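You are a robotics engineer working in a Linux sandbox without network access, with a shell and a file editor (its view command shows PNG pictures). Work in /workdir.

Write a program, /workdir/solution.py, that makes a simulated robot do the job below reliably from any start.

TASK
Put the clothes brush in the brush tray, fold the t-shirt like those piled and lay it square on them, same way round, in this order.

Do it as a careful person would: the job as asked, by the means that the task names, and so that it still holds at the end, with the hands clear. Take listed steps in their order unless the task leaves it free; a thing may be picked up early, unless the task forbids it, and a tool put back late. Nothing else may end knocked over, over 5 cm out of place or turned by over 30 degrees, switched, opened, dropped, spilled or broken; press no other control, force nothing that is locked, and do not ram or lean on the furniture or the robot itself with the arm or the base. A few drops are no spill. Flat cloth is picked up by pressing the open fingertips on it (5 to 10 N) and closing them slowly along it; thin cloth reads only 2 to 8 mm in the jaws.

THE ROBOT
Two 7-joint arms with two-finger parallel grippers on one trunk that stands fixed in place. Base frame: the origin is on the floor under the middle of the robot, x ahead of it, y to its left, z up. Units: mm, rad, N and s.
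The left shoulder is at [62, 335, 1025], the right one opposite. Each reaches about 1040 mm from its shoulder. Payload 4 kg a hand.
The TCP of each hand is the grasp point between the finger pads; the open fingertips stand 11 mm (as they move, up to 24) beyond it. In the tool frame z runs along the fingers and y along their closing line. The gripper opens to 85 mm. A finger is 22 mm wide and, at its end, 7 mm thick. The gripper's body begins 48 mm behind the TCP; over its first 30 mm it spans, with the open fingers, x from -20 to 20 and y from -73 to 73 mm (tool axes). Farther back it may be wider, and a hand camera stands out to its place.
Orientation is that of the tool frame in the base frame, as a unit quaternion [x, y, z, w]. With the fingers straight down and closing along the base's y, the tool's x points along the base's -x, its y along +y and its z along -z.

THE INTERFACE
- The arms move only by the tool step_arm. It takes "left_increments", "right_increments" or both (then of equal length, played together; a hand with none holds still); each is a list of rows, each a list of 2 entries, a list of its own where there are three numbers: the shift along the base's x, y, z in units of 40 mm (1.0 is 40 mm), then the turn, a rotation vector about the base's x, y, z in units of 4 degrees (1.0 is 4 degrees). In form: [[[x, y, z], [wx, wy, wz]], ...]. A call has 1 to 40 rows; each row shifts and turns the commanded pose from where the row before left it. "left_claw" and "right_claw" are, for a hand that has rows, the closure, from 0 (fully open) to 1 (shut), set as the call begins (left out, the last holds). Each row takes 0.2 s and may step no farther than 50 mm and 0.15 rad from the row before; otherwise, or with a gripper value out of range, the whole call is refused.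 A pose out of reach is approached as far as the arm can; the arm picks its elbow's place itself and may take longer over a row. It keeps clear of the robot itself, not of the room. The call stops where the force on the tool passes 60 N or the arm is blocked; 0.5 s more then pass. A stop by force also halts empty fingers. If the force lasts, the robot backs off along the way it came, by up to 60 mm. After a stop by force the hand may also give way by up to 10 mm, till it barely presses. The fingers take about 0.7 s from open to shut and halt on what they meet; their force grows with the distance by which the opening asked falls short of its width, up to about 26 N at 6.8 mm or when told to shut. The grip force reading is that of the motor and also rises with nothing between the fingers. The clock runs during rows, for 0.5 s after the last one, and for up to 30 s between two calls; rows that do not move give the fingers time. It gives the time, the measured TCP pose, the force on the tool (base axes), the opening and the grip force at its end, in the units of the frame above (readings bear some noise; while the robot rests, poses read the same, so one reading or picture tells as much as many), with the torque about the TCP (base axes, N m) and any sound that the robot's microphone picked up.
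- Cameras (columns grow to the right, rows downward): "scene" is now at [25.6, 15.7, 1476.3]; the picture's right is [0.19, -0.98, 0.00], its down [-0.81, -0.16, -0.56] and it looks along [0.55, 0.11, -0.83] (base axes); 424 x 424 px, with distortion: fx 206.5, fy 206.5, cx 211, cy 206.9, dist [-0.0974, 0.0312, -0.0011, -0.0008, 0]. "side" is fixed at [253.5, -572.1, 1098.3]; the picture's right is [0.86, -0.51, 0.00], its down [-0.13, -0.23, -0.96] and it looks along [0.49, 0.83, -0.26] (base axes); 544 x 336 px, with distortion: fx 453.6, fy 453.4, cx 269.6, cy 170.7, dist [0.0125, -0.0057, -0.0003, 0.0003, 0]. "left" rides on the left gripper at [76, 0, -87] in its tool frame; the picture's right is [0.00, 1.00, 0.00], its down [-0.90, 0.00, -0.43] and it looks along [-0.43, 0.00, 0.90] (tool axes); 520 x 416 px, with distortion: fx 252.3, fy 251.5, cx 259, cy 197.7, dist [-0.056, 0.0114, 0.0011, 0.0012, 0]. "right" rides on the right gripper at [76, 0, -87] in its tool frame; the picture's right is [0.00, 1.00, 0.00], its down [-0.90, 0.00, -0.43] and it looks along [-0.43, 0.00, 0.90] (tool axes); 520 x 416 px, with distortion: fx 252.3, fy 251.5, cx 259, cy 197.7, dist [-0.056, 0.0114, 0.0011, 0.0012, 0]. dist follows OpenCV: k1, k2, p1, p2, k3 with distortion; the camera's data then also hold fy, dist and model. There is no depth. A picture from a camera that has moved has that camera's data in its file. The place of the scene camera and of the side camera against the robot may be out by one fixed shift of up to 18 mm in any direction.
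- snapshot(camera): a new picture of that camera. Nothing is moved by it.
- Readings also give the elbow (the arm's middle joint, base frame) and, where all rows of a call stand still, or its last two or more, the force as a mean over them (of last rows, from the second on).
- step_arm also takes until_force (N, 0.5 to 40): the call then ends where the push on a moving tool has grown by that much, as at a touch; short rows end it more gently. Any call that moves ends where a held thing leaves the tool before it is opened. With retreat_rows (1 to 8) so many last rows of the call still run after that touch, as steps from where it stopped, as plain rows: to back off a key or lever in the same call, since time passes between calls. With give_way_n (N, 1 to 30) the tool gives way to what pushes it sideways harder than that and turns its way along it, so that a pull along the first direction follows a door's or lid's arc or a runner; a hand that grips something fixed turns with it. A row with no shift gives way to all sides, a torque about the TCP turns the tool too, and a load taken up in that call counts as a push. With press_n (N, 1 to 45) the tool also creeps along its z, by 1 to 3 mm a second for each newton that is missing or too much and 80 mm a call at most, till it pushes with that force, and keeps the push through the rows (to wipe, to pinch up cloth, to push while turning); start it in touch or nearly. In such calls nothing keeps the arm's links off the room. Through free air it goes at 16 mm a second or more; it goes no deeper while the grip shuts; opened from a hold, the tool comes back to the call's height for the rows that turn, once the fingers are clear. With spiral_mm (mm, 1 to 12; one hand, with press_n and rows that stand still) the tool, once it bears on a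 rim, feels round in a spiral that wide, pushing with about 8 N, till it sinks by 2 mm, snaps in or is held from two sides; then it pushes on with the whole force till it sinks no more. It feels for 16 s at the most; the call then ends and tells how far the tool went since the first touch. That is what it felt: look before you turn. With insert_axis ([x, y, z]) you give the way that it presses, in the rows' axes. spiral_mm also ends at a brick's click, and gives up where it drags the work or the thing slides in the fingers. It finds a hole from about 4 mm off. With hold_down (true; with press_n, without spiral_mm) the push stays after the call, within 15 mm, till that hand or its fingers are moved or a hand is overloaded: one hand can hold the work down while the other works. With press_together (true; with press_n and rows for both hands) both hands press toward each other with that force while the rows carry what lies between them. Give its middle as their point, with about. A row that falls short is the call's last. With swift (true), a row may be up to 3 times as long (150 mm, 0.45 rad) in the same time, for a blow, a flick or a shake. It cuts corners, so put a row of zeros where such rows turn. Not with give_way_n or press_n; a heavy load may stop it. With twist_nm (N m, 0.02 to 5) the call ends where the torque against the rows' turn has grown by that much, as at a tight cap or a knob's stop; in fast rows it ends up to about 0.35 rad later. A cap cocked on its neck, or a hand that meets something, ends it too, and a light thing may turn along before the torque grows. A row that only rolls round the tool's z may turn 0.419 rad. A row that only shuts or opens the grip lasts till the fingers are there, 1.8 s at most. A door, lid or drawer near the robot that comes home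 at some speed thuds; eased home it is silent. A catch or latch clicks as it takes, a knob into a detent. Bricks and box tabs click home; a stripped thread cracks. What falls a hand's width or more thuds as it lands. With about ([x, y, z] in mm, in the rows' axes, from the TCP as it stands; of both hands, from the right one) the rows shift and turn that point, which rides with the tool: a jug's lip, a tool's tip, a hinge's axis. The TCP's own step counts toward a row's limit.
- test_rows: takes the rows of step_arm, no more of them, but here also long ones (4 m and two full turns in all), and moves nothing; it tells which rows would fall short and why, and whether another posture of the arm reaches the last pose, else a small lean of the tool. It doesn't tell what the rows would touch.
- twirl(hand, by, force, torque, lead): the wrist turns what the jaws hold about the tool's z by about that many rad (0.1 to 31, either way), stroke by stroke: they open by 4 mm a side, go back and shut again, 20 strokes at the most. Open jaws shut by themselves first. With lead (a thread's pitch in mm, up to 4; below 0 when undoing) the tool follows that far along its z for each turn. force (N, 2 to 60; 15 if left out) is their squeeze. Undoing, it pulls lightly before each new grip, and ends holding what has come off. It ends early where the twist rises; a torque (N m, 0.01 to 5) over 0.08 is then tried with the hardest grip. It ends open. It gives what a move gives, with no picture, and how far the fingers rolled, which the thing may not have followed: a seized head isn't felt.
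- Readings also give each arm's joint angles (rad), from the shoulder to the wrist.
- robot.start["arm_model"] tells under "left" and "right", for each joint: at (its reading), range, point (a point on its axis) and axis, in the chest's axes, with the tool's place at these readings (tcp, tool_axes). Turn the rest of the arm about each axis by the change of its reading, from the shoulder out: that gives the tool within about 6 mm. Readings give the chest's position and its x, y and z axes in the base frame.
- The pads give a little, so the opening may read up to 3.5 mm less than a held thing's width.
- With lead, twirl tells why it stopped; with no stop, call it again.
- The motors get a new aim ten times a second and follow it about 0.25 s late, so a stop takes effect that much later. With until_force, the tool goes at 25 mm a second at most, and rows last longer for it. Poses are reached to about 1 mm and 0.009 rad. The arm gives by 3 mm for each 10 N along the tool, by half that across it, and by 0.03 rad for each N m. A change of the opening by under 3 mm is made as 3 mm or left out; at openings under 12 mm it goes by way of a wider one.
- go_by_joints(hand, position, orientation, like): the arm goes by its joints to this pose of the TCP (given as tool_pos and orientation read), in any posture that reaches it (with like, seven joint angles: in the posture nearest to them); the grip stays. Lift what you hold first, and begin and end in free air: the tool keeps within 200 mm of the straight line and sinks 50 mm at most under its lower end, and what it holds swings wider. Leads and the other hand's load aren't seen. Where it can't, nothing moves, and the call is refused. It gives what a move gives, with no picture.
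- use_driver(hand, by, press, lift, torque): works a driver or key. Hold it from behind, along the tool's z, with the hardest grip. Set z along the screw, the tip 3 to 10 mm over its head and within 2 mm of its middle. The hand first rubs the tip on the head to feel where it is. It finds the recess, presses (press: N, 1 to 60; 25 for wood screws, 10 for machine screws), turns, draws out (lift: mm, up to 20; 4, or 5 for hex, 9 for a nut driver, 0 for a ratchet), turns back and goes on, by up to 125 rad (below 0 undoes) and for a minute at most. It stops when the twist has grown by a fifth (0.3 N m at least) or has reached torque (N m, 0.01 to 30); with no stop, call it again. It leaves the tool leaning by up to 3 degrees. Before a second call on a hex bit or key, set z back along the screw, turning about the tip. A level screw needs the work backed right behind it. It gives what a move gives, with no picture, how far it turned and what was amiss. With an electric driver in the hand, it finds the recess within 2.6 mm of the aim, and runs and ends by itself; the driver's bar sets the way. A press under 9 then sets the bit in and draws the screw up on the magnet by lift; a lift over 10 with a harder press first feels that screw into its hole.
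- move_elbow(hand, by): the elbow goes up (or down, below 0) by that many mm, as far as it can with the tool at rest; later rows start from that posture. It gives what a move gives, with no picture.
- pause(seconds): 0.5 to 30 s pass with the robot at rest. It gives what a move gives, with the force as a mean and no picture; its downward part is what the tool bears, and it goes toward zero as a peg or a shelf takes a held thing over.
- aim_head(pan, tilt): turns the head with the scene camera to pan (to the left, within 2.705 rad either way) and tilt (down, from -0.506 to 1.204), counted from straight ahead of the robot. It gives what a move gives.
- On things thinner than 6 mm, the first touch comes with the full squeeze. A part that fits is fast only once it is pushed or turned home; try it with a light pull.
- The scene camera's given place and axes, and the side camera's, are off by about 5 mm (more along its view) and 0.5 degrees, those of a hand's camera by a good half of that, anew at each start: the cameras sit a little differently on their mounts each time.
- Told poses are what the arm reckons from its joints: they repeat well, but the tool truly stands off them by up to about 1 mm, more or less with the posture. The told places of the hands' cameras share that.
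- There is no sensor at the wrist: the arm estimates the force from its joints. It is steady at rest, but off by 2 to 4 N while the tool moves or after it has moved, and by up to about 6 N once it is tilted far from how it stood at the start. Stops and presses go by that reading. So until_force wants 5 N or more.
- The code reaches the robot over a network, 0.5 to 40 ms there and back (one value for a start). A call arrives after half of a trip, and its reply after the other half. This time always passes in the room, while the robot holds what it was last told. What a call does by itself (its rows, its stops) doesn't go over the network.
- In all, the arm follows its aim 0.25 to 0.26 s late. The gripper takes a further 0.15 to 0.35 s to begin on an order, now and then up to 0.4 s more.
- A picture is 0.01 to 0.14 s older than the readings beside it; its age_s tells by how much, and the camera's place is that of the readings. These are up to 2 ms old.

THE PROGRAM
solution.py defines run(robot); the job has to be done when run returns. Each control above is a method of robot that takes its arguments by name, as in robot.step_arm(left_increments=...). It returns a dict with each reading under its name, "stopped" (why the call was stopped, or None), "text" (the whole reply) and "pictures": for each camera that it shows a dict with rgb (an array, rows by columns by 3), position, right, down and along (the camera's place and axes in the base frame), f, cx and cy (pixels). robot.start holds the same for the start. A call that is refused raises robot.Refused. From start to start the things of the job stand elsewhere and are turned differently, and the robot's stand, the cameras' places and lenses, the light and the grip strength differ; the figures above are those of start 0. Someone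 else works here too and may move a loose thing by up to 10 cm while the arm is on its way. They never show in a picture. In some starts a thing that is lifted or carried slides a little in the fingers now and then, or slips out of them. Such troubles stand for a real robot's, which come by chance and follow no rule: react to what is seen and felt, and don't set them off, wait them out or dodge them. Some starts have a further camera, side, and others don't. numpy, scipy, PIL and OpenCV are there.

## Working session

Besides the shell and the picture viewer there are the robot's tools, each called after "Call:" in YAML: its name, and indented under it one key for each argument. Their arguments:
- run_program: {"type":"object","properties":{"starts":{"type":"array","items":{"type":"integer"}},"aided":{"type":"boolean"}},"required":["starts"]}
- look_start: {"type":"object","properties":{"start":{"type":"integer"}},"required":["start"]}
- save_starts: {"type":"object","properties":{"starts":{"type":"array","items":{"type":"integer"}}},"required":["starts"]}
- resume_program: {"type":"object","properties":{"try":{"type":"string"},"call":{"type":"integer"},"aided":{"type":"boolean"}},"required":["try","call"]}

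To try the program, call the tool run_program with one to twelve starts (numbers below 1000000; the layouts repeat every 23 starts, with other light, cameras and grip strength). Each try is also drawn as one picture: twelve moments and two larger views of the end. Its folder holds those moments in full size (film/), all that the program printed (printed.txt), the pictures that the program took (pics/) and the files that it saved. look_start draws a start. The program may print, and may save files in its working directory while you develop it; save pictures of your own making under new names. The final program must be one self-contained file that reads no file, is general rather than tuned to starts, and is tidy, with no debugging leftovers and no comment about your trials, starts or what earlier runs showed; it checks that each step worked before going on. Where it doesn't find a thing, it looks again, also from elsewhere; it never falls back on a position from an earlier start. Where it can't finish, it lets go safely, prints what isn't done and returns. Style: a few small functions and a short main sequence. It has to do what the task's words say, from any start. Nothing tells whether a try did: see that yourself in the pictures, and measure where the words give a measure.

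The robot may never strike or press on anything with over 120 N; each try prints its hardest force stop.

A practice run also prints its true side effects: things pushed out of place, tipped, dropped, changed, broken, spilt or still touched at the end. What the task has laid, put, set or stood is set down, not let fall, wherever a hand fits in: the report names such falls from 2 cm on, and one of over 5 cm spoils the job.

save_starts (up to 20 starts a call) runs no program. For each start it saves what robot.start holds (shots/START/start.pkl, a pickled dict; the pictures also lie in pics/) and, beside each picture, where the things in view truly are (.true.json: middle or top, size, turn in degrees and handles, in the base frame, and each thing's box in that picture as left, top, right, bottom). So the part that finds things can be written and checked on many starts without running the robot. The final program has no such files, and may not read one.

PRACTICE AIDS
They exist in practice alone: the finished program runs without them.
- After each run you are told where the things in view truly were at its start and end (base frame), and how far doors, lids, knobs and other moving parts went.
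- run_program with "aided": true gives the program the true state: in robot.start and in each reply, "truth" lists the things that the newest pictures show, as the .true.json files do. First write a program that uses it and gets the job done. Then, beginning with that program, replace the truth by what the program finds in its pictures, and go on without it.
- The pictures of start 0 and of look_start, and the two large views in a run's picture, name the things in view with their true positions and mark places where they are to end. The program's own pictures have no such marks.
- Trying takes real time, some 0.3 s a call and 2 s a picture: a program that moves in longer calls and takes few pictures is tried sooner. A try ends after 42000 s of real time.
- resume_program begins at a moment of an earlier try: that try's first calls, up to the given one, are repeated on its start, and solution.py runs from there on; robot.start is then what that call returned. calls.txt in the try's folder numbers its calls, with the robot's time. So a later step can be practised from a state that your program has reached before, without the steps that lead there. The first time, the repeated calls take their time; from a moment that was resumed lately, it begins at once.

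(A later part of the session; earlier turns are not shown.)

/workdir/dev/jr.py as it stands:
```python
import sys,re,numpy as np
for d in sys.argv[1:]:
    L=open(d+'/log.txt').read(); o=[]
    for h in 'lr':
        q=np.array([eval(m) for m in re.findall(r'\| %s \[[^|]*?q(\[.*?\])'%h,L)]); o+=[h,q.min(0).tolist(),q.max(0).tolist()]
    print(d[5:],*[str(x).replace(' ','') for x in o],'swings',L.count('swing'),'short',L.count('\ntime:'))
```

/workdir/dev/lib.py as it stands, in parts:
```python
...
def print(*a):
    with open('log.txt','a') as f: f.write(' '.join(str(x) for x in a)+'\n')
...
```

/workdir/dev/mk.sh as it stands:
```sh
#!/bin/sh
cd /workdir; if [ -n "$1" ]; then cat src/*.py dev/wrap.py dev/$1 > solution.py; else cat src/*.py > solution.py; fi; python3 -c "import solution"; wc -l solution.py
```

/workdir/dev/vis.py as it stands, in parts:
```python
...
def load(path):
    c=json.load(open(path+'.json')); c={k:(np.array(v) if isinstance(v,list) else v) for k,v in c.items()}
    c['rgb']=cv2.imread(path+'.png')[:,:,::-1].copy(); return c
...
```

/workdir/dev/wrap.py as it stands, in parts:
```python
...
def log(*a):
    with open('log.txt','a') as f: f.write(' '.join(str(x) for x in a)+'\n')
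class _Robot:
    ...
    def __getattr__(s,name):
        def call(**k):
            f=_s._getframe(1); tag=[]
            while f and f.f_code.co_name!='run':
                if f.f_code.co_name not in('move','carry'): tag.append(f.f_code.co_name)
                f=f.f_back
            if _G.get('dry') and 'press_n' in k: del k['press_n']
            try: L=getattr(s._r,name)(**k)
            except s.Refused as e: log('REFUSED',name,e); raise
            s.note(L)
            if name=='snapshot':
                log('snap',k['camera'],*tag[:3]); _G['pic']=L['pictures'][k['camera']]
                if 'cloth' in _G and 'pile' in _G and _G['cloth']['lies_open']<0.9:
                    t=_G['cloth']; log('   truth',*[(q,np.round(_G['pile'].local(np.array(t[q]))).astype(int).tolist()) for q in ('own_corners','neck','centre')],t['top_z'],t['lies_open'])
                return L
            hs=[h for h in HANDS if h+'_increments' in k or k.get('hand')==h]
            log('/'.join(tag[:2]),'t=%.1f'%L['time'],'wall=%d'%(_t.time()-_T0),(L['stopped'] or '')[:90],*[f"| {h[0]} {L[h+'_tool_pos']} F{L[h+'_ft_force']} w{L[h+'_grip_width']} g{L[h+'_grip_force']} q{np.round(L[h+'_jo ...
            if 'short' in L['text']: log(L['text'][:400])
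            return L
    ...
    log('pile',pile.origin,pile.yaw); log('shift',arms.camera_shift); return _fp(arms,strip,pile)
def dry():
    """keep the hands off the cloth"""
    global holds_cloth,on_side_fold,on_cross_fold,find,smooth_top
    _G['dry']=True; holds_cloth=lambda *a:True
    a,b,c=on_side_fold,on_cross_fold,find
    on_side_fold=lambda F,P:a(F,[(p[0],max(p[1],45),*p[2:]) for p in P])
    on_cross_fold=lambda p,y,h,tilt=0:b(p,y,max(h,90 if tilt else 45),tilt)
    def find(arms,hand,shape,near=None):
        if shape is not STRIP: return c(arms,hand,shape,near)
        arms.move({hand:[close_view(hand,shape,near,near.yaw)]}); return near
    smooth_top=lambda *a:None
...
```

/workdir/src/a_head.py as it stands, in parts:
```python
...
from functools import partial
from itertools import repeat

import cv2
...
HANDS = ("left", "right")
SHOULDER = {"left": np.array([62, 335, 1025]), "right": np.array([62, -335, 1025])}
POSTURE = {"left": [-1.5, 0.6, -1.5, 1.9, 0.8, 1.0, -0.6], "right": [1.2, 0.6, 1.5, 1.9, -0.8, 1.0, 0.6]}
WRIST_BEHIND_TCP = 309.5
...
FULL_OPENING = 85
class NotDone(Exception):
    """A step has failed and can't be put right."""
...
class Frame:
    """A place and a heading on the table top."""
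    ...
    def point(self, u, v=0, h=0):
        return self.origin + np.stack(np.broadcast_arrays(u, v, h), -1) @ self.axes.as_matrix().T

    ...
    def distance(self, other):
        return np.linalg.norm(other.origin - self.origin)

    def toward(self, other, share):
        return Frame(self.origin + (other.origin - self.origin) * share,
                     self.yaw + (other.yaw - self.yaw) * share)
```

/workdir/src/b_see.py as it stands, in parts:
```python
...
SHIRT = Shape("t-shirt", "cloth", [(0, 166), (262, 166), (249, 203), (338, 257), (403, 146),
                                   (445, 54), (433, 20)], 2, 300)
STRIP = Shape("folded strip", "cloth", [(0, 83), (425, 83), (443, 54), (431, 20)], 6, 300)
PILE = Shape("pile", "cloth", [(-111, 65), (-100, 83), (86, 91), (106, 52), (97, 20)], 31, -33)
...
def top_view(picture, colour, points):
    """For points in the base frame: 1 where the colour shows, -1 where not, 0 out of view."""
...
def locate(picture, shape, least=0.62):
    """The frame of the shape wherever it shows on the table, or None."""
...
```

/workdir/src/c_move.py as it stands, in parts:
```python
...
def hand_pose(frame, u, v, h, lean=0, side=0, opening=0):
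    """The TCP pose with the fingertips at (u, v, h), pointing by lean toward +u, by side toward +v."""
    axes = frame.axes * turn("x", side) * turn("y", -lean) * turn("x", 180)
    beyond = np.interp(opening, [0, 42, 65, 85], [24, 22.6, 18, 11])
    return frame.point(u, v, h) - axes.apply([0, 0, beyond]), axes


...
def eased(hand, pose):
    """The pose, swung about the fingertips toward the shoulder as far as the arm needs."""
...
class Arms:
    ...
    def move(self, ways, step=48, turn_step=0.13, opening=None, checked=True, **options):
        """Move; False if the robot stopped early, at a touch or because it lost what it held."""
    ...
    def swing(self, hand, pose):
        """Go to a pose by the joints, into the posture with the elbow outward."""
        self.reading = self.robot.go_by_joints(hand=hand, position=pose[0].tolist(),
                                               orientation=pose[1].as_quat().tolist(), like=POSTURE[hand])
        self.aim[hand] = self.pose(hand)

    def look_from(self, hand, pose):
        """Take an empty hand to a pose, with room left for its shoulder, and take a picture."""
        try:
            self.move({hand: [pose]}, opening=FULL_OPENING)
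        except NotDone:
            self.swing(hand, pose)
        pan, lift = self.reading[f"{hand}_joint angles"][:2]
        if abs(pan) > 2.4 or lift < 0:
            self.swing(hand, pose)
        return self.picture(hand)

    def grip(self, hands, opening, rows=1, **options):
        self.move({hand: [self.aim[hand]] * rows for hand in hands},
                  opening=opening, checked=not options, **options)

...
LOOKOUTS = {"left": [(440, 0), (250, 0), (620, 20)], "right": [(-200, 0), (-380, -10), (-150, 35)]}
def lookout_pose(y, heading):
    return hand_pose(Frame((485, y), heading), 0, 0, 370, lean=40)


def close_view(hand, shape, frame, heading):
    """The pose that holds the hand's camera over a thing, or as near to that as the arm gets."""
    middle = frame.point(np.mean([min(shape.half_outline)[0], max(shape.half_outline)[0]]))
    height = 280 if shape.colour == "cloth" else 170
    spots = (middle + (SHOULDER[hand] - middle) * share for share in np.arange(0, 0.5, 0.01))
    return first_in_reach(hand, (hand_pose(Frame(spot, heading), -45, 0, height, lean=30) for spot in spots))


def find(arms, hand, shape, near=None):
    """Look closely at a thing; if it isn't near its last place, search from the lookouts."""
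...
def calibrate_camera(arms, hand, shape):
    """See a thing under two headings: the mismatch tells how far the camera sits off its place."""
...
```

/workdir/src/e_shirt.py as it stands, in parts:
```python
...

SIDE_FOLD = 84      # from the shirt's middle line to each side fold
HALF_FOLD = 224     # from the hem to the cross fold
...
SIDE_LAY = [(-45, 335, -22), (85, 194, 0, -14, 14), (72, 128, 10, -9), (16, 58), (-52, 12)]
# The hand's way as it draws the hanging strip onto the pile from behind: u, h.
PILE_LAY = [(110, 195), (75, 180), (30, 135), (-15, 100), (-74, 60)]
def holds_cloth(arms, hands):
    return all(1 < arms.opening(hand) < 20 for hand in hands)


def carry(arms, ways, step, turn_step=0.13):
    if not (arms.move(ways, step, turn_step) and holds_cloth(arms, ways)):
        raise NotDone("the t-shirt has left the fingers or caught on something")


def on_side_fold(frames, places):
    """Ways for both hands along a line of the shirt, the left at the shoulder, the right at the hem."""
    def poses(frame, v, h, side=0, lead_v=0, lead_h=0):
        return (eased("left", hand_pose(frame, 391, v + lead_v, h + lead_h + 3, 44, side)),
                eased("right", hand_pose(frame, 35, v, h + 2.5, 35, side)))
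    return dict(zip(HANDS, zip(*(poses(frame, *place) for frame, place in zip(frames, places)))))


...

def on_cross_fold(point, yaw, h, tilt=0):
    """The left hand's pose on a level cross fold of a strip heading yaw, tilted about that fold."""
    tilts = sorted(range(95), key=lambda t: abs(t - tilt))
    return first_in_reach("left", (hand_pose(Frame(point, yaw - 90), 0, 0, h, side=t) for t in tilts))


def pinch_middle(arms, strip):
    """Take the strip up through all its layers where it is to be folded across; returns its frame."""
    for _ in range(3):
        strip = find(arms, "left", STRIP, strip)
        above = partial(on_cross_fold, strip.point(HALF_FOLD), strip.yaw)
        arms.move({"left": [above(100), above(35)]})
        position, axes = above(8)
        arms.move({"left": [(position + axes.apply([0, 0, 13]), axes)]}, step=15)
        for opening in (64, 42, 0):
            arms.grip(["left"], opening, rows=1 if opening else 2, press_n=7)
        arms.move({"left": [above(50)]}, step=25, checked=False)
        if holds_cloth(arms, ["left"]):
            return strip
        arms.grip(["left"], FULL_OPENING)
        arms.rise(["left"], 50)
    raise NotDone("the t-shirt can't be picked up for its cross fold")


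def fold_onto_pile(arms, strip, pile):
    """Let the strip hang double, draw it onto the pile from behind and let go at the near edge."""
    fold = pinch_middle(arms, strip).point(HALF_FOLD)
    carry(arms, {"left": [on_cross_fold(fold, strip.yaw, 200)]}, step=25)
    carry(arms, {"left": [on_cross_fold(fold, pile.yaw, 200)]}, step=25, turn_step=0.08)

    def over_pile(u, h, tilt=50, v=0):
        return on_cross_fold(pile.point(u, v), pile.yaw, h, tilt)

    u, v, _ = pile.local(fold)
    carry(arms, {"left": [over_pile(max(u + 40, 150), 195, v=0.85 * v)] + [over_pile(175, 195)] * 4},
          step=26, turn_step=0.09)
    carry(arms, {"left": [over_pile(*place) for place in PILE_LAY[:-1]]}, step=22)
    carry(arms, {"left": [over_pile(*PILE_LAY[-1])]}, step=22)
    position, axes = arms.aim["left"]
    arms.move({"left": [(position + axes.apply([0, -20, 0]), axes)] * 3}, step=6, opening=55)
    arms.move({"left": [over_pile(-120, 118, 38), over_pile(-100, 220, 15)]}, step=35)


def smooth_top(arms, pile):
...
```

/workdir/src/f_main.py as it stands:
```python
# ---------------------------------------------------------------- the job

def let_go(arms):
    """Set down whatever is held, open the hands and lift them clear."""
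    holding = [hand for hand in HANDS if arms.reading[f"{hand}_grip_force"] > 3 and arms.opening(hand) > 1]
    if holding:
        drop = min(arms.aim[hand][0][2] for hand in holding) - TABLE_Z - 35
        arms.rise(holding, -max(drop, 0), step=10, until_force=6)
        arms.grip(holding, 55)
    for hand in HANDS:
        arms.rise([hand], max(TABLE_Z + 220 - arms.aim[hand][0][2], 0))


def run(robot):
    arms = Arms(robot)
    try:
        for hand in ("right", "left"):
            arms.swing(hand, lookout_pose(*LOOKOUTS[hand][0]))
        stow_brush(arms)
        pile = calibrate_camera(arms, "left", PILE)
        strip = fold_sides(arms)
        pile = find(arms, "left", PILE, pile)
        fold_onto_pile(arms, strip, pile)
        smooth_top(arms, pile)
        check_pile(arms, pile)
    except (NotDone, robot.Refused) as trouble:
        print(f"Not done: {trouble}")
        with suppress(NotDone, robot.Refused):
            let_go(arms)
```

```bash
cd /workdir; python3 -c "
import json;print([t for t in json.load(open('shots/0/pics/000_scene.true.json')) if 'own_corners' in t] if isinstance(json.load(open('shots/0/pics/000_scene.true.json')),list) else json.load(open('shots/0/pics/000_scene.true.json')))" | cut -c1-1500
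python3 - <<'E'
s=open('src/a_head.py').read()
s=s.replace('''POSTURE = {"left": [-1.5, 0.6, -1.5, 1.9, 0.8, 1.0, -0.6], "right": [1.2, 0.6, 1.5, 1.9, -0.8, 1.0, 0.6]}''','''ROOMY_POSTURE = [0.6, 0.6, 1.0, 1.6, -0.6, 1.0, 0.6]''')
open('src/a_head.py','w').write(s)
s=open('src/c_move.py').read()
s=s.replace('like=POSTURE[hand]','like=ROOMY_POSTURE').replace('into the posture with the elbow outward','into a posture that leaves them all room to turn')
s=s.replace('''        pan, lift = self.reading[f"{hand}_joint angles"][:2]
        if abs(pan) > 2.4 or lift < 0:''','''        joints = self.reading[f"{hand}_joint angles"]
        if joints[1] < 0 or max(np.abs(joints[:5:2])) > 2.4:''').replace('with room left for its shoulder,','unwinding its arm if need be,')
s=s.replace('Frame((485, y), heading), 0, 0, 370, lean=40','Frame((540, y), heading), 0, 0, 370, lean=30')
open('src/c_move.py','w').write(s)
s=open('src/e_shirt.py').read()
a=s.index('SIDE_FOLD = '); b=s.index('# The hand\'s way as it draws')
s=s[:a]+'''SIDE_FOLD = (91, 75)    # from the middle line to the side folds, at the shoulder and at the hem
HALF_FOLD = 224         # from the hem to the cross fold
PINCH_V = 0
# The hands' way as they lay the hanging shirt down: (v, h) at the shoulder, (v, h) at the hem, tilt.
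SIDE_LAY = [((-45, 343), (-45, 335), -22), ((77, 226), (76, 173), 0), ((68, 139), (64, 114), 10),
            ((17, 63), (14, 52), 0), ((-56, 12), (-46, 12), 0)]
'''+s[b:]
a=s.index('def on_side_fold'); b=s.index('def on_cross_fold')
s=s[:a]+'''def on_side_fold(places):
    """Ways for both hands, the left at the shirt's shoulder and the right at its hem."""
    ways = {hand: [] for hand in HANDS}
    for frame, shoulder, hem, tilt in places:
        ways["left"].append(eased("left", hand_pose(frame, 391, shoulder[0], shoulder[1] + 3, 44, tilt)))
        ways["right"].append(eased("right", hand_pose(frame, 35, hem[0], hem[1] + 2.5, 35, tilt)))
    return ways


def over_side_fold(shirt, h, inward=0, tilt=0):
    return shirt, (inward - SIDE_FOLD[0], h), (inward - SIDE_FOLD[1], h), tilt


def pinch_side(arms, shirt):
    """Take the open shirt up at both ends of its right side fold; returns its frame."""
    def hover(h, **options):
        arms.move(on_side_fold([over_side_fold(shirt, h)]), **options)

    for _ in range(4):
        shirt = find(arms, "left", SHIRT, shirt)
        hover(150)
        seen = locate(arms.picture("right"), SHIRT, least=0.5)
        if seen and seen.distance(shirt) < 15:
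            hover(40, opening=42)
            hover(5, step=20)
            arms.grip(HANDS, 0, rows=2, press_n=7)
            hover(60, step=30, checked=False)
            if holds_cloth(arms, HANDS):
                return shirt
            hover(8, step=20)
            arms.grip(HANDS, 42)
            hover(150)
        arms.move({"right": [lookout_pose(*LOOKOUTS["right"][0])]}, opening=FULL_OPENING)
    raise NotDone("the t-shirt can't be picked up")


def fold_sides(arms, shirt):
    """Let the shirt hang from one side fold and lay it down so that both sides come under it."""
    shirt = pinch_side(arms, shirt)
    middle = Frame(shirt.point(165), shirt.yaw + 62)
    strip = Frame(middle.point(-HALF_FOLD), middle.yaw)
    carry(arms, on_side_fold(over_side_fold(shirt.toward(strip, k), 60 + 300 * k, 40 * k, -24 * k)
                             for k in np.arange(1, 9) / 8), step=48)
    carry(arms, on_side_fold((strip, *place) for place in SIDE_LAY), step=28)
    arms.grip(HANDS, 25)
    arms.move(on_side_fold([over_side_fold(strip, 20, 4, -5), over_side_fold(strip, 120, -11, -20)]), step=30)
    arms.move({"left": [close_view("left", STRIP, strip, strip.yaw)],
               "right": [hand_pose(Frame((560, -170), 62), 0, 0, 290, lean=70)]}, checked=False)
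    return strip


'''+s[b:]
s=s.replace('strip.point(HALF_FOLD), strip.yaw)','strip.point(HALF_FOLD, PINCH_V), strip.yaw)')
s=s.replace('''def fold_onto_pile(arms, strip, pile):
    """Let the strip hang double, draw it onto the pile from behind and let go at the near edge."""
    fold = pinch_middle(arms, strip).point(HALF_FOLD)
''','''def follow_pile(pile, earlier, now):
    """The pile's frame, shifted if two pictures from one place show that it has been moved."""
    steps = np.arange(-260, 261, 4)
    old, new = (top_view(picture, "cloth", pile.point(steps[:, None], steps, PILE.height))
                for picture in (earlier, now))
    col, row = cv2.minMaxLoc(cv2.matchTemplate(new, old[30:-30, 30:-30], cv2.TM_CCORR))[3]
    moved = Frame(pile.point((row - 30) * 4, (col - 30) * 4), pile.yaw)
    return moved if moved.distance(pile) > 15 else pile


def fold_onto_pile(arms, strip, pile):
    """Let the strip hang double, draw it onto the pile from behind and let go at the near edge."""
    earlier = arms.picture("right")
    strip = pinch_middle(arms, strip)
    fold = strip.point(HALF_FOLD, PINCH_V)
''').replace('pile.point(u, v), pile.yaw, h, tilt)','pile.point(u, v + PINCH_V), pile.yaw, h, tilt)')
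s=s.replace('''    carry(arms, {"left": [over_pile(*place) for''','''    pile = follow_pile(pile, earlier, arms.picture("right"))
    carry(arms, {"left": [over_pile(*place) for''')
s=s.replace('''over_pile(-100, 220, 15)]}, step=35)
''','''over_pile(-100, 220, 15)]}, step=35)
    return pile
''').replace('''lean=70)]}, checked=False)''','''lean=70)]},
              opening=FULL_OPENING, checked=False)''')
open('src/e_shirt.py','w').write(s)
s=open('src/f_main.py').read()
s=s.replace('''        pile = calibrate_camera(arms, "left", PILE)
        strip = fold_sides(arms)
''','''        shirt = locate(arms.picture("left"), SHIRT)
        pile = calibrate_camera(arms, "left", PILE)
        strip = fold_sides(arms, shirt)
''').replace("        fold_onto_pile(","        pile = fold_onto_pile(")
open('src/f_main.py','w').write(s)
s=open('src/a_head.py').read().replace('from itertools import repeat\n',''); open('src/a_head.py','w').write(s)
s=open('dev/wrap.py').read()
s=s.replace("on_side_fold=lambda F,P:a(F,[(p[0],max(p[1],45),*p[2:]) for p in P])","on_side_fold=lambda P:a([(f,(s[0],max(s[1],45)),(h[0],max(h[1],45)),t) for f,s,h,t in P])")
s=s.replace("t['top_z'],t['lies_open'])\n","t['top_z'],t['lies_open'])\n                    if 'check_pile' in tag: log('FINAL',t)\n")
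s=s.replace("def dry():","""_fw=follow_pile
def follow_pile(p,a,b):
    q=_fw(p,a,b); log('follow',q.distance(p)); return q
_sm=smooth_top
def smooth_top(arms,pile):
    arms.look_from('left',close_view('left',PILE,pile,pile.yaw)); _sm(arms,pile); arms.picture('right')
def taper(a,b,end=-52):
    global SIDE_FOLD,SIDE_LAY
    SIDE_FOLD=(a,b); k,m=a/84,b/84
    SIDE_LAY=[((-45,335+a-84),(-45,335),-22)]+[((round(p[0]*k),max(12,round(p[1]*k))),(round(q[0]*m),max(12,round(q[1]*m))),t) for p,q,t in (((71,208),(85,194),0),((63,128),(72,128),10),((16,58),(16,58),0),((end,10),(end,10),0))]
def dry():""")
open('dev/wrap.py','w').write(s)
E
cat > dev/v1.py <<'E'
def variant(n):
    global PINCH_V,HALF_FOLD
    V={0:(91,75,0),11:(91,75,0),13:(91,75,-4),8:(91,75,-4),3:(93,71,0),10:(93,71,0),14:(93,71,-4),18:(93,71,-4),19:(89,74,0),21:(89,74,0),22:(89,74,-4),6:(89,74,-4)}[n]
    taper(*V[:2]); PINCH_V=V[2]; log('variant',n,V)
E
dev/mk.sh v_dry.py
```

```text
{'time_s': 0.0, 'things': [{'name': 'clothes brush', 'centre': [692.0, 77.0, 754.0], 'size': [130.0, 40.0, 28.0], 'yaw': 13.0, 'tilt': 0, 'foot_top_z': [740.0, 768.0], 'box': [220, 165, 231, 187]}, {'name': 'brush tray', 'top': [717.0, -78.0, 744.0], 'size': [152.0, 72.0], 'yaw': 9.0}, {'name': 'orange camp t-shirt', 'centre': [704.0, 292.0, 742.0], 'corners': [[872.0, 71.0, 743.0], [760.0, 563.0, 743.0], [441.0, 403.0, 742.0], [515.0, 78.0, 742.0]], 'top_z': 748.0, 'own_corners': [[441.0, 403.0, 742.0], [515.0, 78.0, 742.0], [872.0, 71.0, 743.0], [760.0, 563.0, 743.0]], 'lies_open': 1.0, 'neck': [901.0, 337.0, 742.0], 'box': [134, 141, 233, 210]}, {'name': 'folded camp t-shirt', 'centre': [538.0, 631.0, 771.0], 'size': [189.0, 229.0, 21.0], 'yaw': -90.0, 'tilt': 0, 'foot_top_z': [761.0, 782.0], 'box': [76, 164, 129, 202]}, {'name':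 'folded camp t-shirt', 'centre': [537.0, 620.0, 750.0], 'size': [189.0, 229.0, 21.0], 'yaw': -92.0, 'tilt': 0, 'foot_top_z': [738.0, 762.0], 'box': [79, 173, 131, 207]}, {'name': 'brush tray', 'centre': [717.0, -78.0, 754.0], 'size': [180.0, 100.0, 28.0], 'yaw': 9.0, 'tilt': 0, 'foot_top_z': [740.0, 768.0], 'box': [247, 161, 271, 192]}]}
581 solution.py
```

Call:
run_program:
  starts: [0,14]
  aided: true

```text
start 0: the program ran to its end; ended at 129 s after 75 calls; force stops 0; side effects: none; picture: runs/025_start0/film.png
truly, at the start (base frame, mm): clothes brush middle [692.0, 77.0, 754.0], turned 13.0 degrees; brush tray top [717.0, -78.0, 744.0], turned 9.0 degrees; orange camp t-shirt middle [704.0, 292.0, 742.0], its own corners (two of the hem, then the upper outer ends) [[441.0, 403.0, 742.0], [515.0, 78.0, 742.0], [872.0, 71.0, 743.0], [760.0, 563.0, 743.0]], the middle of its top edge [901.0, 337.0, 742.0], 100% lying open; folded camp t-shirt middle [538.0, 631.0, 771.0], turned -90.0 degrees; folded camp t-shirt middle [537.0, 620.0, 750.0], turned -92.0 degrees; brush tray middle [717.0, -78.0, 754.0], turned 9.0 degrees
truly, at the end (base frame, mm): clothes brush middle [717.0, -78.0, 758.0], turned 8.0 degrees; brush tray top [717.0, -78.0, 744.0], turned 9.0 degrees; orange camp t-shirt middle [704.0, 292.0, 742.0], its own corners (two of the hem, then the upper outer ends) [[441.0, 403.0, 742.0], [515.0, 78.0, 742.0], [872.0, 71.0, 743.0], [760.0, 563.0, 743.0]], the middle of its top edge [901.0, 337.0, 742.0], 100% lying open; folded camp t-shirt middle [538.0, 631.0, 771.0], turned -90.0 degrees; folded camp t-shirt middle [537.0, 620.0, 750.0], turned -92.0 degrees; brush tray middle [717.0, -78.0, 754.0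], turned 9.0 degrees

start 14: the program ran to its end; ended at 131 s after 77 calls; force stops 0; side effects: none; picture: runs/025_start14/film.png
truly, at the start (base frame, mm): clothes brush middle [688.0, -88.0, 754.0], turned 13.0 degrees; brush tray top [720.0, -232.0, 744.0], turned -34.0 degrees; orange camp t-shirt middle [760.0, 140.0, 742.0], its own corners (two of the hem, then the upper outer ends) [[531.0, 310.0, 742.0], [526.0, -23.0, 742.0], [871.0, -114.0, 743.0], [879.0, 391.0, 743.0]], the middle of its top edge [963.0, 137.0, 742.0], 100% lying open; brush tray middle [720.0, -232.0, 754.0], turned -34.0 degrees; folded camp t-shirt middle [658.0, 522.0, 771.0], turned -86.0 degrees; folded camp t-shirt middle [660.0, 517.0, 750.0], turned -88.0 degrees
truly, at the end (base frame, mm): clothes brush middle [722.0, -233.0, 758.0], turned -33.0 degrees; brush tray top [720.0, -232.0, 744.0], turned -34.0 degrees; orange camp t-shirt middle [760.0, 140.0, 742.0], its own corners (two of the hem, then the upper outer ends) [[531.0, 310.0, 742.0], [526.0, -23.0, 742.0], [871.0, -114.0, 743.0], [879.0, 391.0, 743.0]], the middle of its top edge [963.0, 137.0, 742.0], 100% lying open; folded camp t-shirt middle [658.0, 522.0, 771.0], turned -86.0 degrees; folded camp t-shirt middle [660.0, 517.0, 750.0], turned -88.0 degrees; brush tray middle [720.0, -232.0, 754.0], turned -34.0 degrees
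```

```bash
cd /workdir; python3 dev/jr.py runs/025_*; grep -h "see\|follow\|swing" runs/025_start0/log.txt | cut -c1-150 | tr '\n' ';'; dev/mk.sh v1.py
```

```text
025_start0 l [-1.7,0.0,-1.0,1.0,-0.8,-0.3,-1.6] [0.9,1.3,1.4,2.2,1.0,1.5,2.0] r [-1.1,0.1,-1.5,0.8,-0.2,0.2,-1.1] [1.3,1.1,0.8,2.0,0.3,1.1,1.1] swings 2 short 0
025_start14 l [-1.0,0.0,-1.0,0.5,-0.6,-0.8,-1.8] [0.8,1.3,1.1,2.3,0.9,1.7,1.5] r [-1.1,0.1,-1.5,1.2,-0.4,0.1,-1.0] [1.3,1.1,0.8,2.0,0.2,1.0,1.4] swings 2 short 0
swing t=9.0 wall=9  | r [527.8, -200.0, 1130.8] F[0.2, -0.1, 0.6] w85.2 g0.2 q[0.9, 0.1, 0.5, 1.7, 0.2, 0.9, -0.4];swing t=18.9 wall=20  | l [527.4, 440.1, 1130.7] F[3.6, 0.0, 0.6] w85.2 g0.1 q[0.1, 0.0, 0.4, 1.7, -0.2, 0.9, 0.5];  see tray 0.99 [722. -80.] 8.5 err [ 4.6 -2.8] -0.5;  see tray 0.99 [721. -78.] 9.5 err [ 4.  -0.6] 0.5;  see tray 0.99 [719. -81.] 9.5 err [ 1.5 -3.3] 0.5;  see tray 0.99 [719. -75.] 9.5 err [2.4 2.7] 0.5;  see brush 0.95 [692.  74.] 14.0 err [-0.7 -2.9] 1.0;  see brush 0.94 [692.  75.] 13.5 err [-0.4 -1.9] 0.5;  see tray 0.99 [717. -78.] 8.0 err [0. 0.] -1.0;  see brush 0.96 [691.  78.] 13.5 err [-0.7  1.2] 0.5;  see brush 0.99 [719. -82.] 8.0 err [ 1.4 -4.2] 0.0;  see brush 0.99 [717. -79.] 8.5 err [-0.1 -1. ] 0.5;  see tray 0.97 [718. -79.] 9.5 err [ 0.8 -1.1] 0.5;  see t-shirt 0.94 [484. 243.] 12.5 err [6.4 1.1] -0.4;  see pile 0.71 [543. 632.] -2.5 err [5. 1.] -2.5;  see pile 0.93 [541. 633.] 0.0 err [3. 2.] 0.0;  see pile 0.93 [541. 631.] 0.0 err [3. 0.] 0.0;  see pile 0.92 [537. 634.] 0.0 err [-1.  3.] 0.0;  see t-shirt 0.9 [479. 240.] 12.5 err [ 0.9 -0.7] -0.4;  see t-shirt 0.71 [479. 239.] 13.0 err [ 0.6 -1.7] 0.1;  see pile 0.93 [537. 632.] 0.0 err [-1.  1.] 0.0;follow 0.0;  see pile 0.93 [537. 631.] 0.0 err [-1.  0.] 0.0;584 solution.py
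```

Call:
run_program:
  starts: [0,11,13,8,3,10,14,18,19,21,22,6]
  aided: true

```text
start 0: the program ran to its end; ended at 154 s after 84 calls; force stops 0; side effects: none; picture: runs/026_start0/film.png
truly, at the start (base frame, mm): clothes brush middle [692.0, 77.0, 754.0], turned 13.0 degrees; brush tray top [717.0, -78.0, 744.0], turned 9.0 degrees; orange camp t-shirt middle [704.0, 292.0, 742.0], its own corners (two of the hem, then the upper outer ends) [[441.0, 403.0, 742.0], [515.0, 78.0, 742.0], [872.0, 71.0, 743.0], [760.0, 563.0, 743.0]], the middle of its top edge [901.0, 337.0, 742.0], 100% lying open; folded camp t-shirt middle [538.0, 631.0, 771.0], turned -90.0 degrees; folded camp t-shirt middle [537.0, 620.0, 750.0], turned -92.0 degrees; brush tray middle [717.0, -78.0, 754.0], turned 9.0 degrees
truly, at the end (base frame, mm): clothes brush middle [717.0, -76.0, 758.0], turned 10.0 degrees; brush tray top [717.0, -78.0, 744.0], turned 9.0 degrees; orange camp t-shirt middle [537.0, 635.0, 797.0], its own corners (two of the hem, then the upper outer ends) [[646.0, 642.0, 806.0], [660.0, 622.0, 792.0], [575.0, 687.0, 794.0], [575.0, 593.0, 794.0]], the middle of its top edge [634.0, 649.0, 807.0], 25% lying open; folded camp t-shirt middle [538.0, 631.0, 771.0], turned -90.0 degrees; folded camp t-shirt middle [537.0, 620.0, 750.0], turned -92.0 degrees; brush tray middle [717.0, -78.0, 754.0], turned 9.0 degrees

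start 11: the program ran to its end; ended at 142 s after 84 calls; force stops 0; side effects: none; picture: runs/026_start11/film.png
truly, at the start (base frame, mm): clothes brush middle [670.0, -102.0, 754.0], turned -3.0 degrees; brush tray top [715.0, -234.0, 744.0], turned -19.0 degrees; orange camp t-shirt middle [751.0, 144.0, 742.0], its own corners (two of the hem, then the upper outer ends) [[501.0, 282.0, 742.0], [540.0, -49.0, 742.0], [895.0, -94.0, 743.0], [835.0, 408.0, 743.0]], the middle of its top edge [952.0, 167.0, 742.0], 100% lying open; brush tray middle [715.0, -234.0, 754.0], turned -19.0 degrees; folded camp t-shirt middle [630.0, 507.0, 771.0], turned -103.0 degrees; folded camp t-shirt middle [626.0, 501.0, 750.0], turned -105.0 degrees
truly, at the end (base frame, mm): clothes brush middle [718.0, -234.0, 758.0], turned -19.0 degrees; brush tray top [715.0, -234.0, 744.0], turned -19.0 degrees; orange camp t-shirt middle [628.0, 509.0, 797.0], its own corners (two of the hem, then the upper outer ends) [[742.0, 496.0, 806.0], [737.0, 462.0, 791.0], [667.0, 541.0, 795.0], [633.0, 436.0, 793.0]], the middle of its top edge [728.0, 508.0, 803.0], 24% lying open; folded camp t-shirt middle [630.0, 507.0, 771.0], turned -103.0 degrees; folded camp t-shirt middle [626.0, 501.0, 750.0], turned -105.0 degrees; brush tray middle [715.0, -234.0, 754.0], turned -19.0 degrees

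start 13: the program ran to its end; ended at 145 s after 84 calls; force stops 0; side effects: none; picture: runs/026_start13/film.png
truly, at the start (base frame, mm): clothes brush middle [623.0, 0.0, 754.0], turned 11.0 degrees; brush tray top [634.0, -180.0, 744.0], turned -13.0 degrees; orange camp t-shirt middle [735.0, 208.0, 742.0], its own corners (two of the hem, then the upper outer ends) [[488.0, 351.0, 742.0], [521.0, 20.0, 742.0], [874.0, -32.0, 743.0], [825.0, 470.0, 743.0]], the middle of its top edge [937.0, 228.0, 742.0], 100% lying open; brush tray middle [634.0, -180.0, 754.0], turned -13.0 degrees
truly, at the end (base frame, mm): clothes brush middle [636.0, -181.0, 758.0], turned -13.0 degrees; brush tray top [634.0, -180.0, 744.0], turned -13.0 degrees; orange camp t-shirt middle [685.0, 617.0, 797.0], its own corners (two of the hem, then the upper outer ends) [[776.0, 578.0, 796.0], [790.0, 600.0, 791.0], [715.0, 631.0, 800.0], [708.0, 561.0, 797.0]], the middle of its top edge [777.0, 576.0, 804.0], 25% lying open; folded camp t-shirt middle [691.0, 628.0, 771.0], turned -98.0 degrees; folded camp t-shirt middle [687.0, 619.0, 750.0], turned -101.0 degrees; brush tray middle [634.0, -180.0, 754.0], turned -13.0 degrees

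start 8: the program ran to its end; ended at 148 s after 86 calls; force stops 0; side effects: none; picture: runs/026_start8/film.png
truly, at the start (base frame, mm): clothes brush middle [602.0, -40.0, 754.0], turned 12.0 degrees; brush tray top [659.0, -199.0, 744.0], turned -20.0 degrees; orange camp t-shirt middle [733.0, 205.0, 742.0], its own corners (two of the hem, then the upper outer ends) [[489.0, 352.0, 742.0], [516.0, 20.0, 742.0], [869.0, -37.0, 743.0], [827.0, 466.0, 743.0]], the middle of its top edge [935.0, 222.0, 742.0], 100% lying open; brush tray middle [659.0, -199.0, 754.0], turned -20.0 degrees
truly, at the end (base frame, mm): clothes brush middle [661.0, -199.0, 758.0], turned -19.0 degrees; brush tray top [659.0, -199.0, 744.0], turned -20.0 degrees; orange camp t-shirt middle [669.0, 610.0, 797.0], its own corners (two of the hem, then the upper outer ends) [[781.0, 604.0, 805.0], [774.0, 593.0, 799.0], [707.0, 629.0, 796.0], [679.0, 534.0, 787.0]], the middle of its top edge [769.0, 604.0, 808.0], 23% lying open; folded camp t-shirt middle [676.0, 617.0, 771.0], turned -99.0 degrees; folded camp t-shirt middle [673.0, 608.0, 750.0], turned -102.0 degrees; brush tray middle [659.0, -199.0, 754.0], turned -20.0 degrees

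start 3: the program ran to its end; ended at 151 s after 86 calls; force stops 0; side effects: none; picture: runs/026_start3/film.png
truly, at the start (base frame, mm): clothes brush middle [636.0, -42.0, 754.0], turned 30.0 degrees; brush tray top [724.0, -218.0, 744.0], turned 23.0 degrees; orange camp t-shirt middle [757.0, 196.0, 742.0], its own corners (two of the hem, then the upper outer ends) [[501.0, 323.0, 742.0], [554.0, -5.0, 742.0], [910.0, -35.0, 743.0], [830.0, 463.0, 743.0]], the middle of its top edge [957.0, 228.0, 742.0], 100% lying open; brush tray middle [724.0, -218.0, 754.0], turned 23.0 degrees
truly, at the end (base frame, mm): clothes brush middle [723.0, -217.0, 758.0], turned 23.0 degrees; brush tray top [724.0, -218.0, 744.0], turned 23.0 degrees; orange camp t-shirt middle [650.0, 614.0, 795.0], its own corners (two of the hem, then the upper outer ends) [[729.0, 668.0, 813.0], [785.0, 623.0, 749.0], [687.0, 682.0, 800.0], [695.0, 608.0, 789.0]], the middle of its top edge [716.0, 673.0, 811.0], 27% lying open; folded camp t-shirt middle [650.0, 598.0, 771.0], turned -63.0 degrees; folded camp t-shirt middle [652.0, 594.0, 750.0], turned -65.0 degrees; brush tray middle [724.0, -218.0, 754.0], turned 23.0 degrees
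Not done: the t-shirt doesn't lie square on the pile

start 10: the program ran to its end; ended at 155 s after 84 calls; force stops 0; side effects: none; picture: runs/026_start10/film.png
truly, at the start (base frame, mm): clothes brush middle [693.0, 130.0, 754.0], turned -8.0 degrees; brush tray top [665.0, -57.0, 744.0], turned 47.0 degrees; orange camp t-shirt middle [731.0, 349.0, 742.0], its own corners (two of the hem, then the upper outer ends) [[475.0, 475.0, 742.0], [531.0, 147.0, 742.0], [887.0, 120.0, 743.0], [802.0, 617.0, 743.0]], the middle of its top edge [931.0, 383.0, 742.0], 100% lying open; brush tray middle [665.0, -57.0, 754.0], turned 47.0 degrees
truly, at the end (base frame, mm): clothes brush middle [667.0, -55.0, 758.0], turned 47.0 degrees; brush tray top [665.0, -57.0, 744.0], turned 47.0 degrees; orange camp t-shirt middle [560.0, 695.0, 796.0], its own corners (two of the hem, then the upper outer ends) [[658.0, 707.0, 793.0], [669.0, 693.0, 797.0], [585.0, 754.0, 796.0], [603.0, 654.0, 791.0]], the middle of its top edge [659.0, 690.0, 798.0], 24% lying open; folded camp t-shirt middle [563.0, 695.0, 771.0], turned -83.0 degrees; folded camp t-shirt middle [563.0, 684.0, 750.0], turned -86.0 degrees; brush tray middle [665.0, -57.0, 754.0], turned 47.0 degrees

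start 14: the program ran to its end; ended at 155 s after 86 calls; force stops 0; side effects: none; picture: runs/026_start14/film.png
truly, at the start (base frame, mm): clothes brush middle [688.0, -88.0, 754.0], turned 13.0 degrees; brush tray top [720.0, -232.0, 744.0], turned -34.0 degrees; orange camp t-shirt middle [760.0, 140.0, 742.0], its own corners (two of the hem, then the upper outer ends) [[531.0, 310.0, 742.0], [526.0, -23.0, 742.0], [871.0, -114.0, 743.0], [879.0, 391.0, 743.0]], the middle of its top edge [963.0, 137.0, 742.0], 100% lying open; brush tray middle [720.0, -232.0, 754.0], turned -34.0 degrees; folded camp t-shirt middle [658.0, 522.0, 771.0], turned -86.0 degrees; folded camp t-shirt middle [660.0, 517.0, 750.0], turned -88.0 degrees
truly, at the end (base frame, mm): clothes brush middle [722.0, -234.0, 758.0], turned -34.0 degrees; brush tray top [720.0, -232.0, 744.0], turned -34.0 degrees; orange camp t-shirt middle [656.0, 509.0, 797.0], its own corners (two of the hem, then the upper outer ends) [[766.0, 521.0, 806.0], [762.0, 499.0, 792.0], [696.0, 553.0, 799.0], [670.0, 456.0, 796.0]], the middle of its top edge [755.0, 494.0, 794.0], 24% lying open; folded camp t-shirt middle [658.0, 522.0, 771.0], turned -86.0 degrees; folded camp t-shirt middle [660.0, 517.0, 750.0], turned -88.0 degrees; brush tray middle [720.0, -232.0, 754.0], turned -34.0 degrees

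start 18: the program ran to its end; ended at 154 s after 84 calls; force stops 0; side effects: none; picture: runs/026_start18/film.png
truly, at the start (base frame, mm): clothes brush middle [625.0, -28.0, 754.0], turned -8.0 degrees; brush tray top [631.0, -175.0, 744.0], turned 39.0 degrees; orange camp t-shirt middle [767.0, 203.0, 742.0], its own corners (two of the hem, then the upper outer ends) [[536.0, 369.0, 742.0], [535.0, 36.0, 742.0], [882.0, -50.0, 743.0], [882.0, 455.0, 743.0]], the middle of its top edge [970.0, 203.0, 742.0], 100% lying open; brush tray middle [631.0, -175.0, 754.0], turned 39.0 degrees
truly, at the end (base frame, mm): clothes brush middle [632.0, -174.0, 758.0], turned 39.0 degrees; brush tray top [631.0, -175.0, 744.0], turned 39.0 degrees; orange camp t-shirt middle [695.0, 610.0, 799.0], its own corners (two of the hem, then the upper outer ends) [[799.0, 558.0, 797.0], [777.0, 555.0, 798.0], [742.0, 618.0, 799.0], [756.0, 572.0, 806.0]], the middle of its top edge [777.0, 569.0, 811.0], 25% lying open; folded camp t-shirt middle [690.0, 614.0, 771.0], turned -111.0 degrees; folded camp t-shirt middle [685.0, 611.0, 750.0], turned -114.0 degrees; brush tray middle [631.0, -175.0, 754.0], turned 39.0 degrees

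start 19: the program ran to its end; ended at 149 s after 86 calls; force stops 0; side effects: none; picture: runs/026_start19/film.png
truly, at the start (base frame, mm): clothes brush middle [664.0, -68.0, 754.0], turned 7.0 degrees; brush tray top [720.0, -276.0, 744.0], turned -30.0 degrees; orange camp t-shirt middle [744.0, 150.0, 742.0], its own corners (two of the hem, then the upper outer ends) [[491.0, 281.0, 742.0], [539.0, -48.0, 742.0], [894.0, -84.0, 743.0], [822.0, 416.0, 743.0]], the middle of its top edge [945.0, 179.0, 742.0], 100% lying open; brush tray middle [720.0, -276.0, 754.0], turned -30.0 degrees
truly, at the end (base frame, mm): clothes brush middle [720.0, -276.0, 758.0], turned -31.0 degrees; brush tray top [720.0, -276.0, 744.0], turned -30.0 degrees; orange camp t-shirt middle [679.0, 540.0, 797.0], its own corners (two of the hem, then the upper outer ends) [[774.0, 599.0, 801.0], [770.0, 599.0, 795.0], [687.0, 588.0, 798.0], [714.0, 503.0, 790.0]], the middle of its top edge [762.0, 595.0, 803.0], 23% lying open; folded camp t-shirt middle [682.0, 546.0, 771.0], turned -58.0 degrees; folded camp t-shirt middle [685.0, 538.0, 750.0], turned -61.0 degrees; brush tray middle [720.0, -276.0, 754.0], turned -30.0 degrees

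start 21: the program ran to its end; ended at 148 s after 84 calls; force stops 0; side effects: none; picture: runs/026_start21/film.png
truly, at the start (base frame, mm): clothes brush middle [676.0, -89.0, 754.0], turned -1.0 degrees; brush tray top [682.0, -225.0, 744.0], turned -5.0 degrees; orange camp t-shirt middle [746.0, 174.0, 742.0], its own corners (two of the hem, then the upper outer ends) [[490.0, 300.0, 742.0], [544.0, -28.0, 742.0], [900.0, -56.0, 743.0], [817.0, 442.0, 743.0]], the middle of its top edge [945.0, 207.0, 742.0], 100% lying open; brush tray middle [682.0, -225.0, 754.0], turned -5.0 degrees
truly, at the end (base frame, mm): clothes brush middle [685.0, -226.0, 758.0], turned -6.0 degrees; brush tray top [682.0, -225.0, 744.0], turned -5.0 degrees; orange camp t-shirt middle [700.0, 571.0, 797.0], its own corners (two of the hem, then the upper outer ends) [[805.0, 589.0, 803.0], [803.0, 589.0, 792.0], [728.0, 591.0, 801.0], [721.0, 516.0, 790.0]], the middle of its top edge [805.0, 555.0, 799.0], 24% lying open; folded camp t-shirt middle [704.0, 580.0, 771.0], turned -82.0 degrees; folded camp t-shirt middle [704.0, 570.0, 750.0], turned -84.0 degrees; brush tray middle [682.0, -225.0, 754.0], turned -5.0 degrees

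start 22: the program ran to its end; ended at 152 s after 84 calls; force stops 0; side effects: none; picture: runs/026_start22/film.png
truly, at the start (base frame, mm): clothes brush middle [677.0, 38.0, 754.0], turned -9.0 degrees; brush tray top [673.0, -84.0, 744.0], turned 17.0 degrees; orange camp t-shirt middle [719.0, 303.0, 742.0], its own corners (two of the hem, then the upper outer ends) [[454.0, 411.0, 742.0], [532.0, 87.0, 742.0], [889.0, 84.0, 743.0], [771.0, 575.0, 743.0]], the middle of its top edge [916.0, 350.0, 742.0], 100% lying open; brush tray middle [673.0, -84.0, 754.0], turned 17.0 degrees
truly, at the end (base frame, mm): clothes brush middle [672.0, -83.0, 758.0], turned 16.0 degrees; brush tray top [673.0, -84.0, 744.0], turned 17.0 degrees; orange camp t-shirt middle [590.0, 703.0, 795.0], its own corners (two of the hem, then the upper outer ends) [[687.0, 716.0, 803.0], [693.0, 730.0, 792.0], [621.0, 726.0, 799.0], [623.0, 645.0, 788.0]], the middle of its top edge [694.0, 691.0, 792.0], 25% lying open; folded camp t-shirt middle [591.0, 711.0, 771.0], turned -79.0 degrees; folded camp t-shirt middle [592.0, 699.0, 750.0], turned -82.0 degrees; brush tray middle [673.0, -84.0, 754.0], turned 17.0 degrees

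start 6: the program ran to its end; ended at 145 s after 84 calls; force stops 0; side effects: none; picture: runs/026_start6/film.png
truly, at the start (base frame, mm): clothes brush middle [628.0, -39.0, 754.0], turned 22.0 degrees; brush tray top [683.0, -145.0, 744.0], turned 5.0 degrees; orange camp t-shirt middle [735.0, 231.0, 742.0], its own corners (two of the hem, then the upper outer ends) [[471.0, 339.0, 742.0], [548.0, 15.0, 742.0], [905.0, 12.0, 743.0], [788.0, 503.0, 743.0]], the middle of its top edge [932.0, 278.0, 742.0], 100% lying open; folded camp t-shirt middle [555.0, 557.0, 771.0], turned -63.0 degrees; folded camp t-shirt middle [557.0, 555.0, 750.0], turned -66.0 degrees; brush tray middle [683.0, -145.0, 754.0], turned 5.0 degrees
truly, at the end (base frame, mm): clothes brush middle [683.0, -144.0, 758.0], turned 4.0 degrees; brush tray top [683.0, -145.0, 744.0], turned 5.0 degrees; orange camp t-shirt middle [557.0, 551.0, 797.0], its own corners (two of the hem, then the upper outer ends) [[652.0, 593.0, 806.0], [652.0, 589.0, 791.0], [565.0, 621.0, 790.0], [615.0, 558.0, 794.0]], the middle of its top edge [655.0, 575.0, 802.0], 24% lying open; folded camp t-shirt middle [555.0, 557.0, 771.0], turned -63.0 degrees; folded camp t-shirt middle [557.0, 555.0, 750.0], turned -66.0 degrees; brush tray middle [683.0, -145.0, 754.0], turned 5.0 degrees
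```

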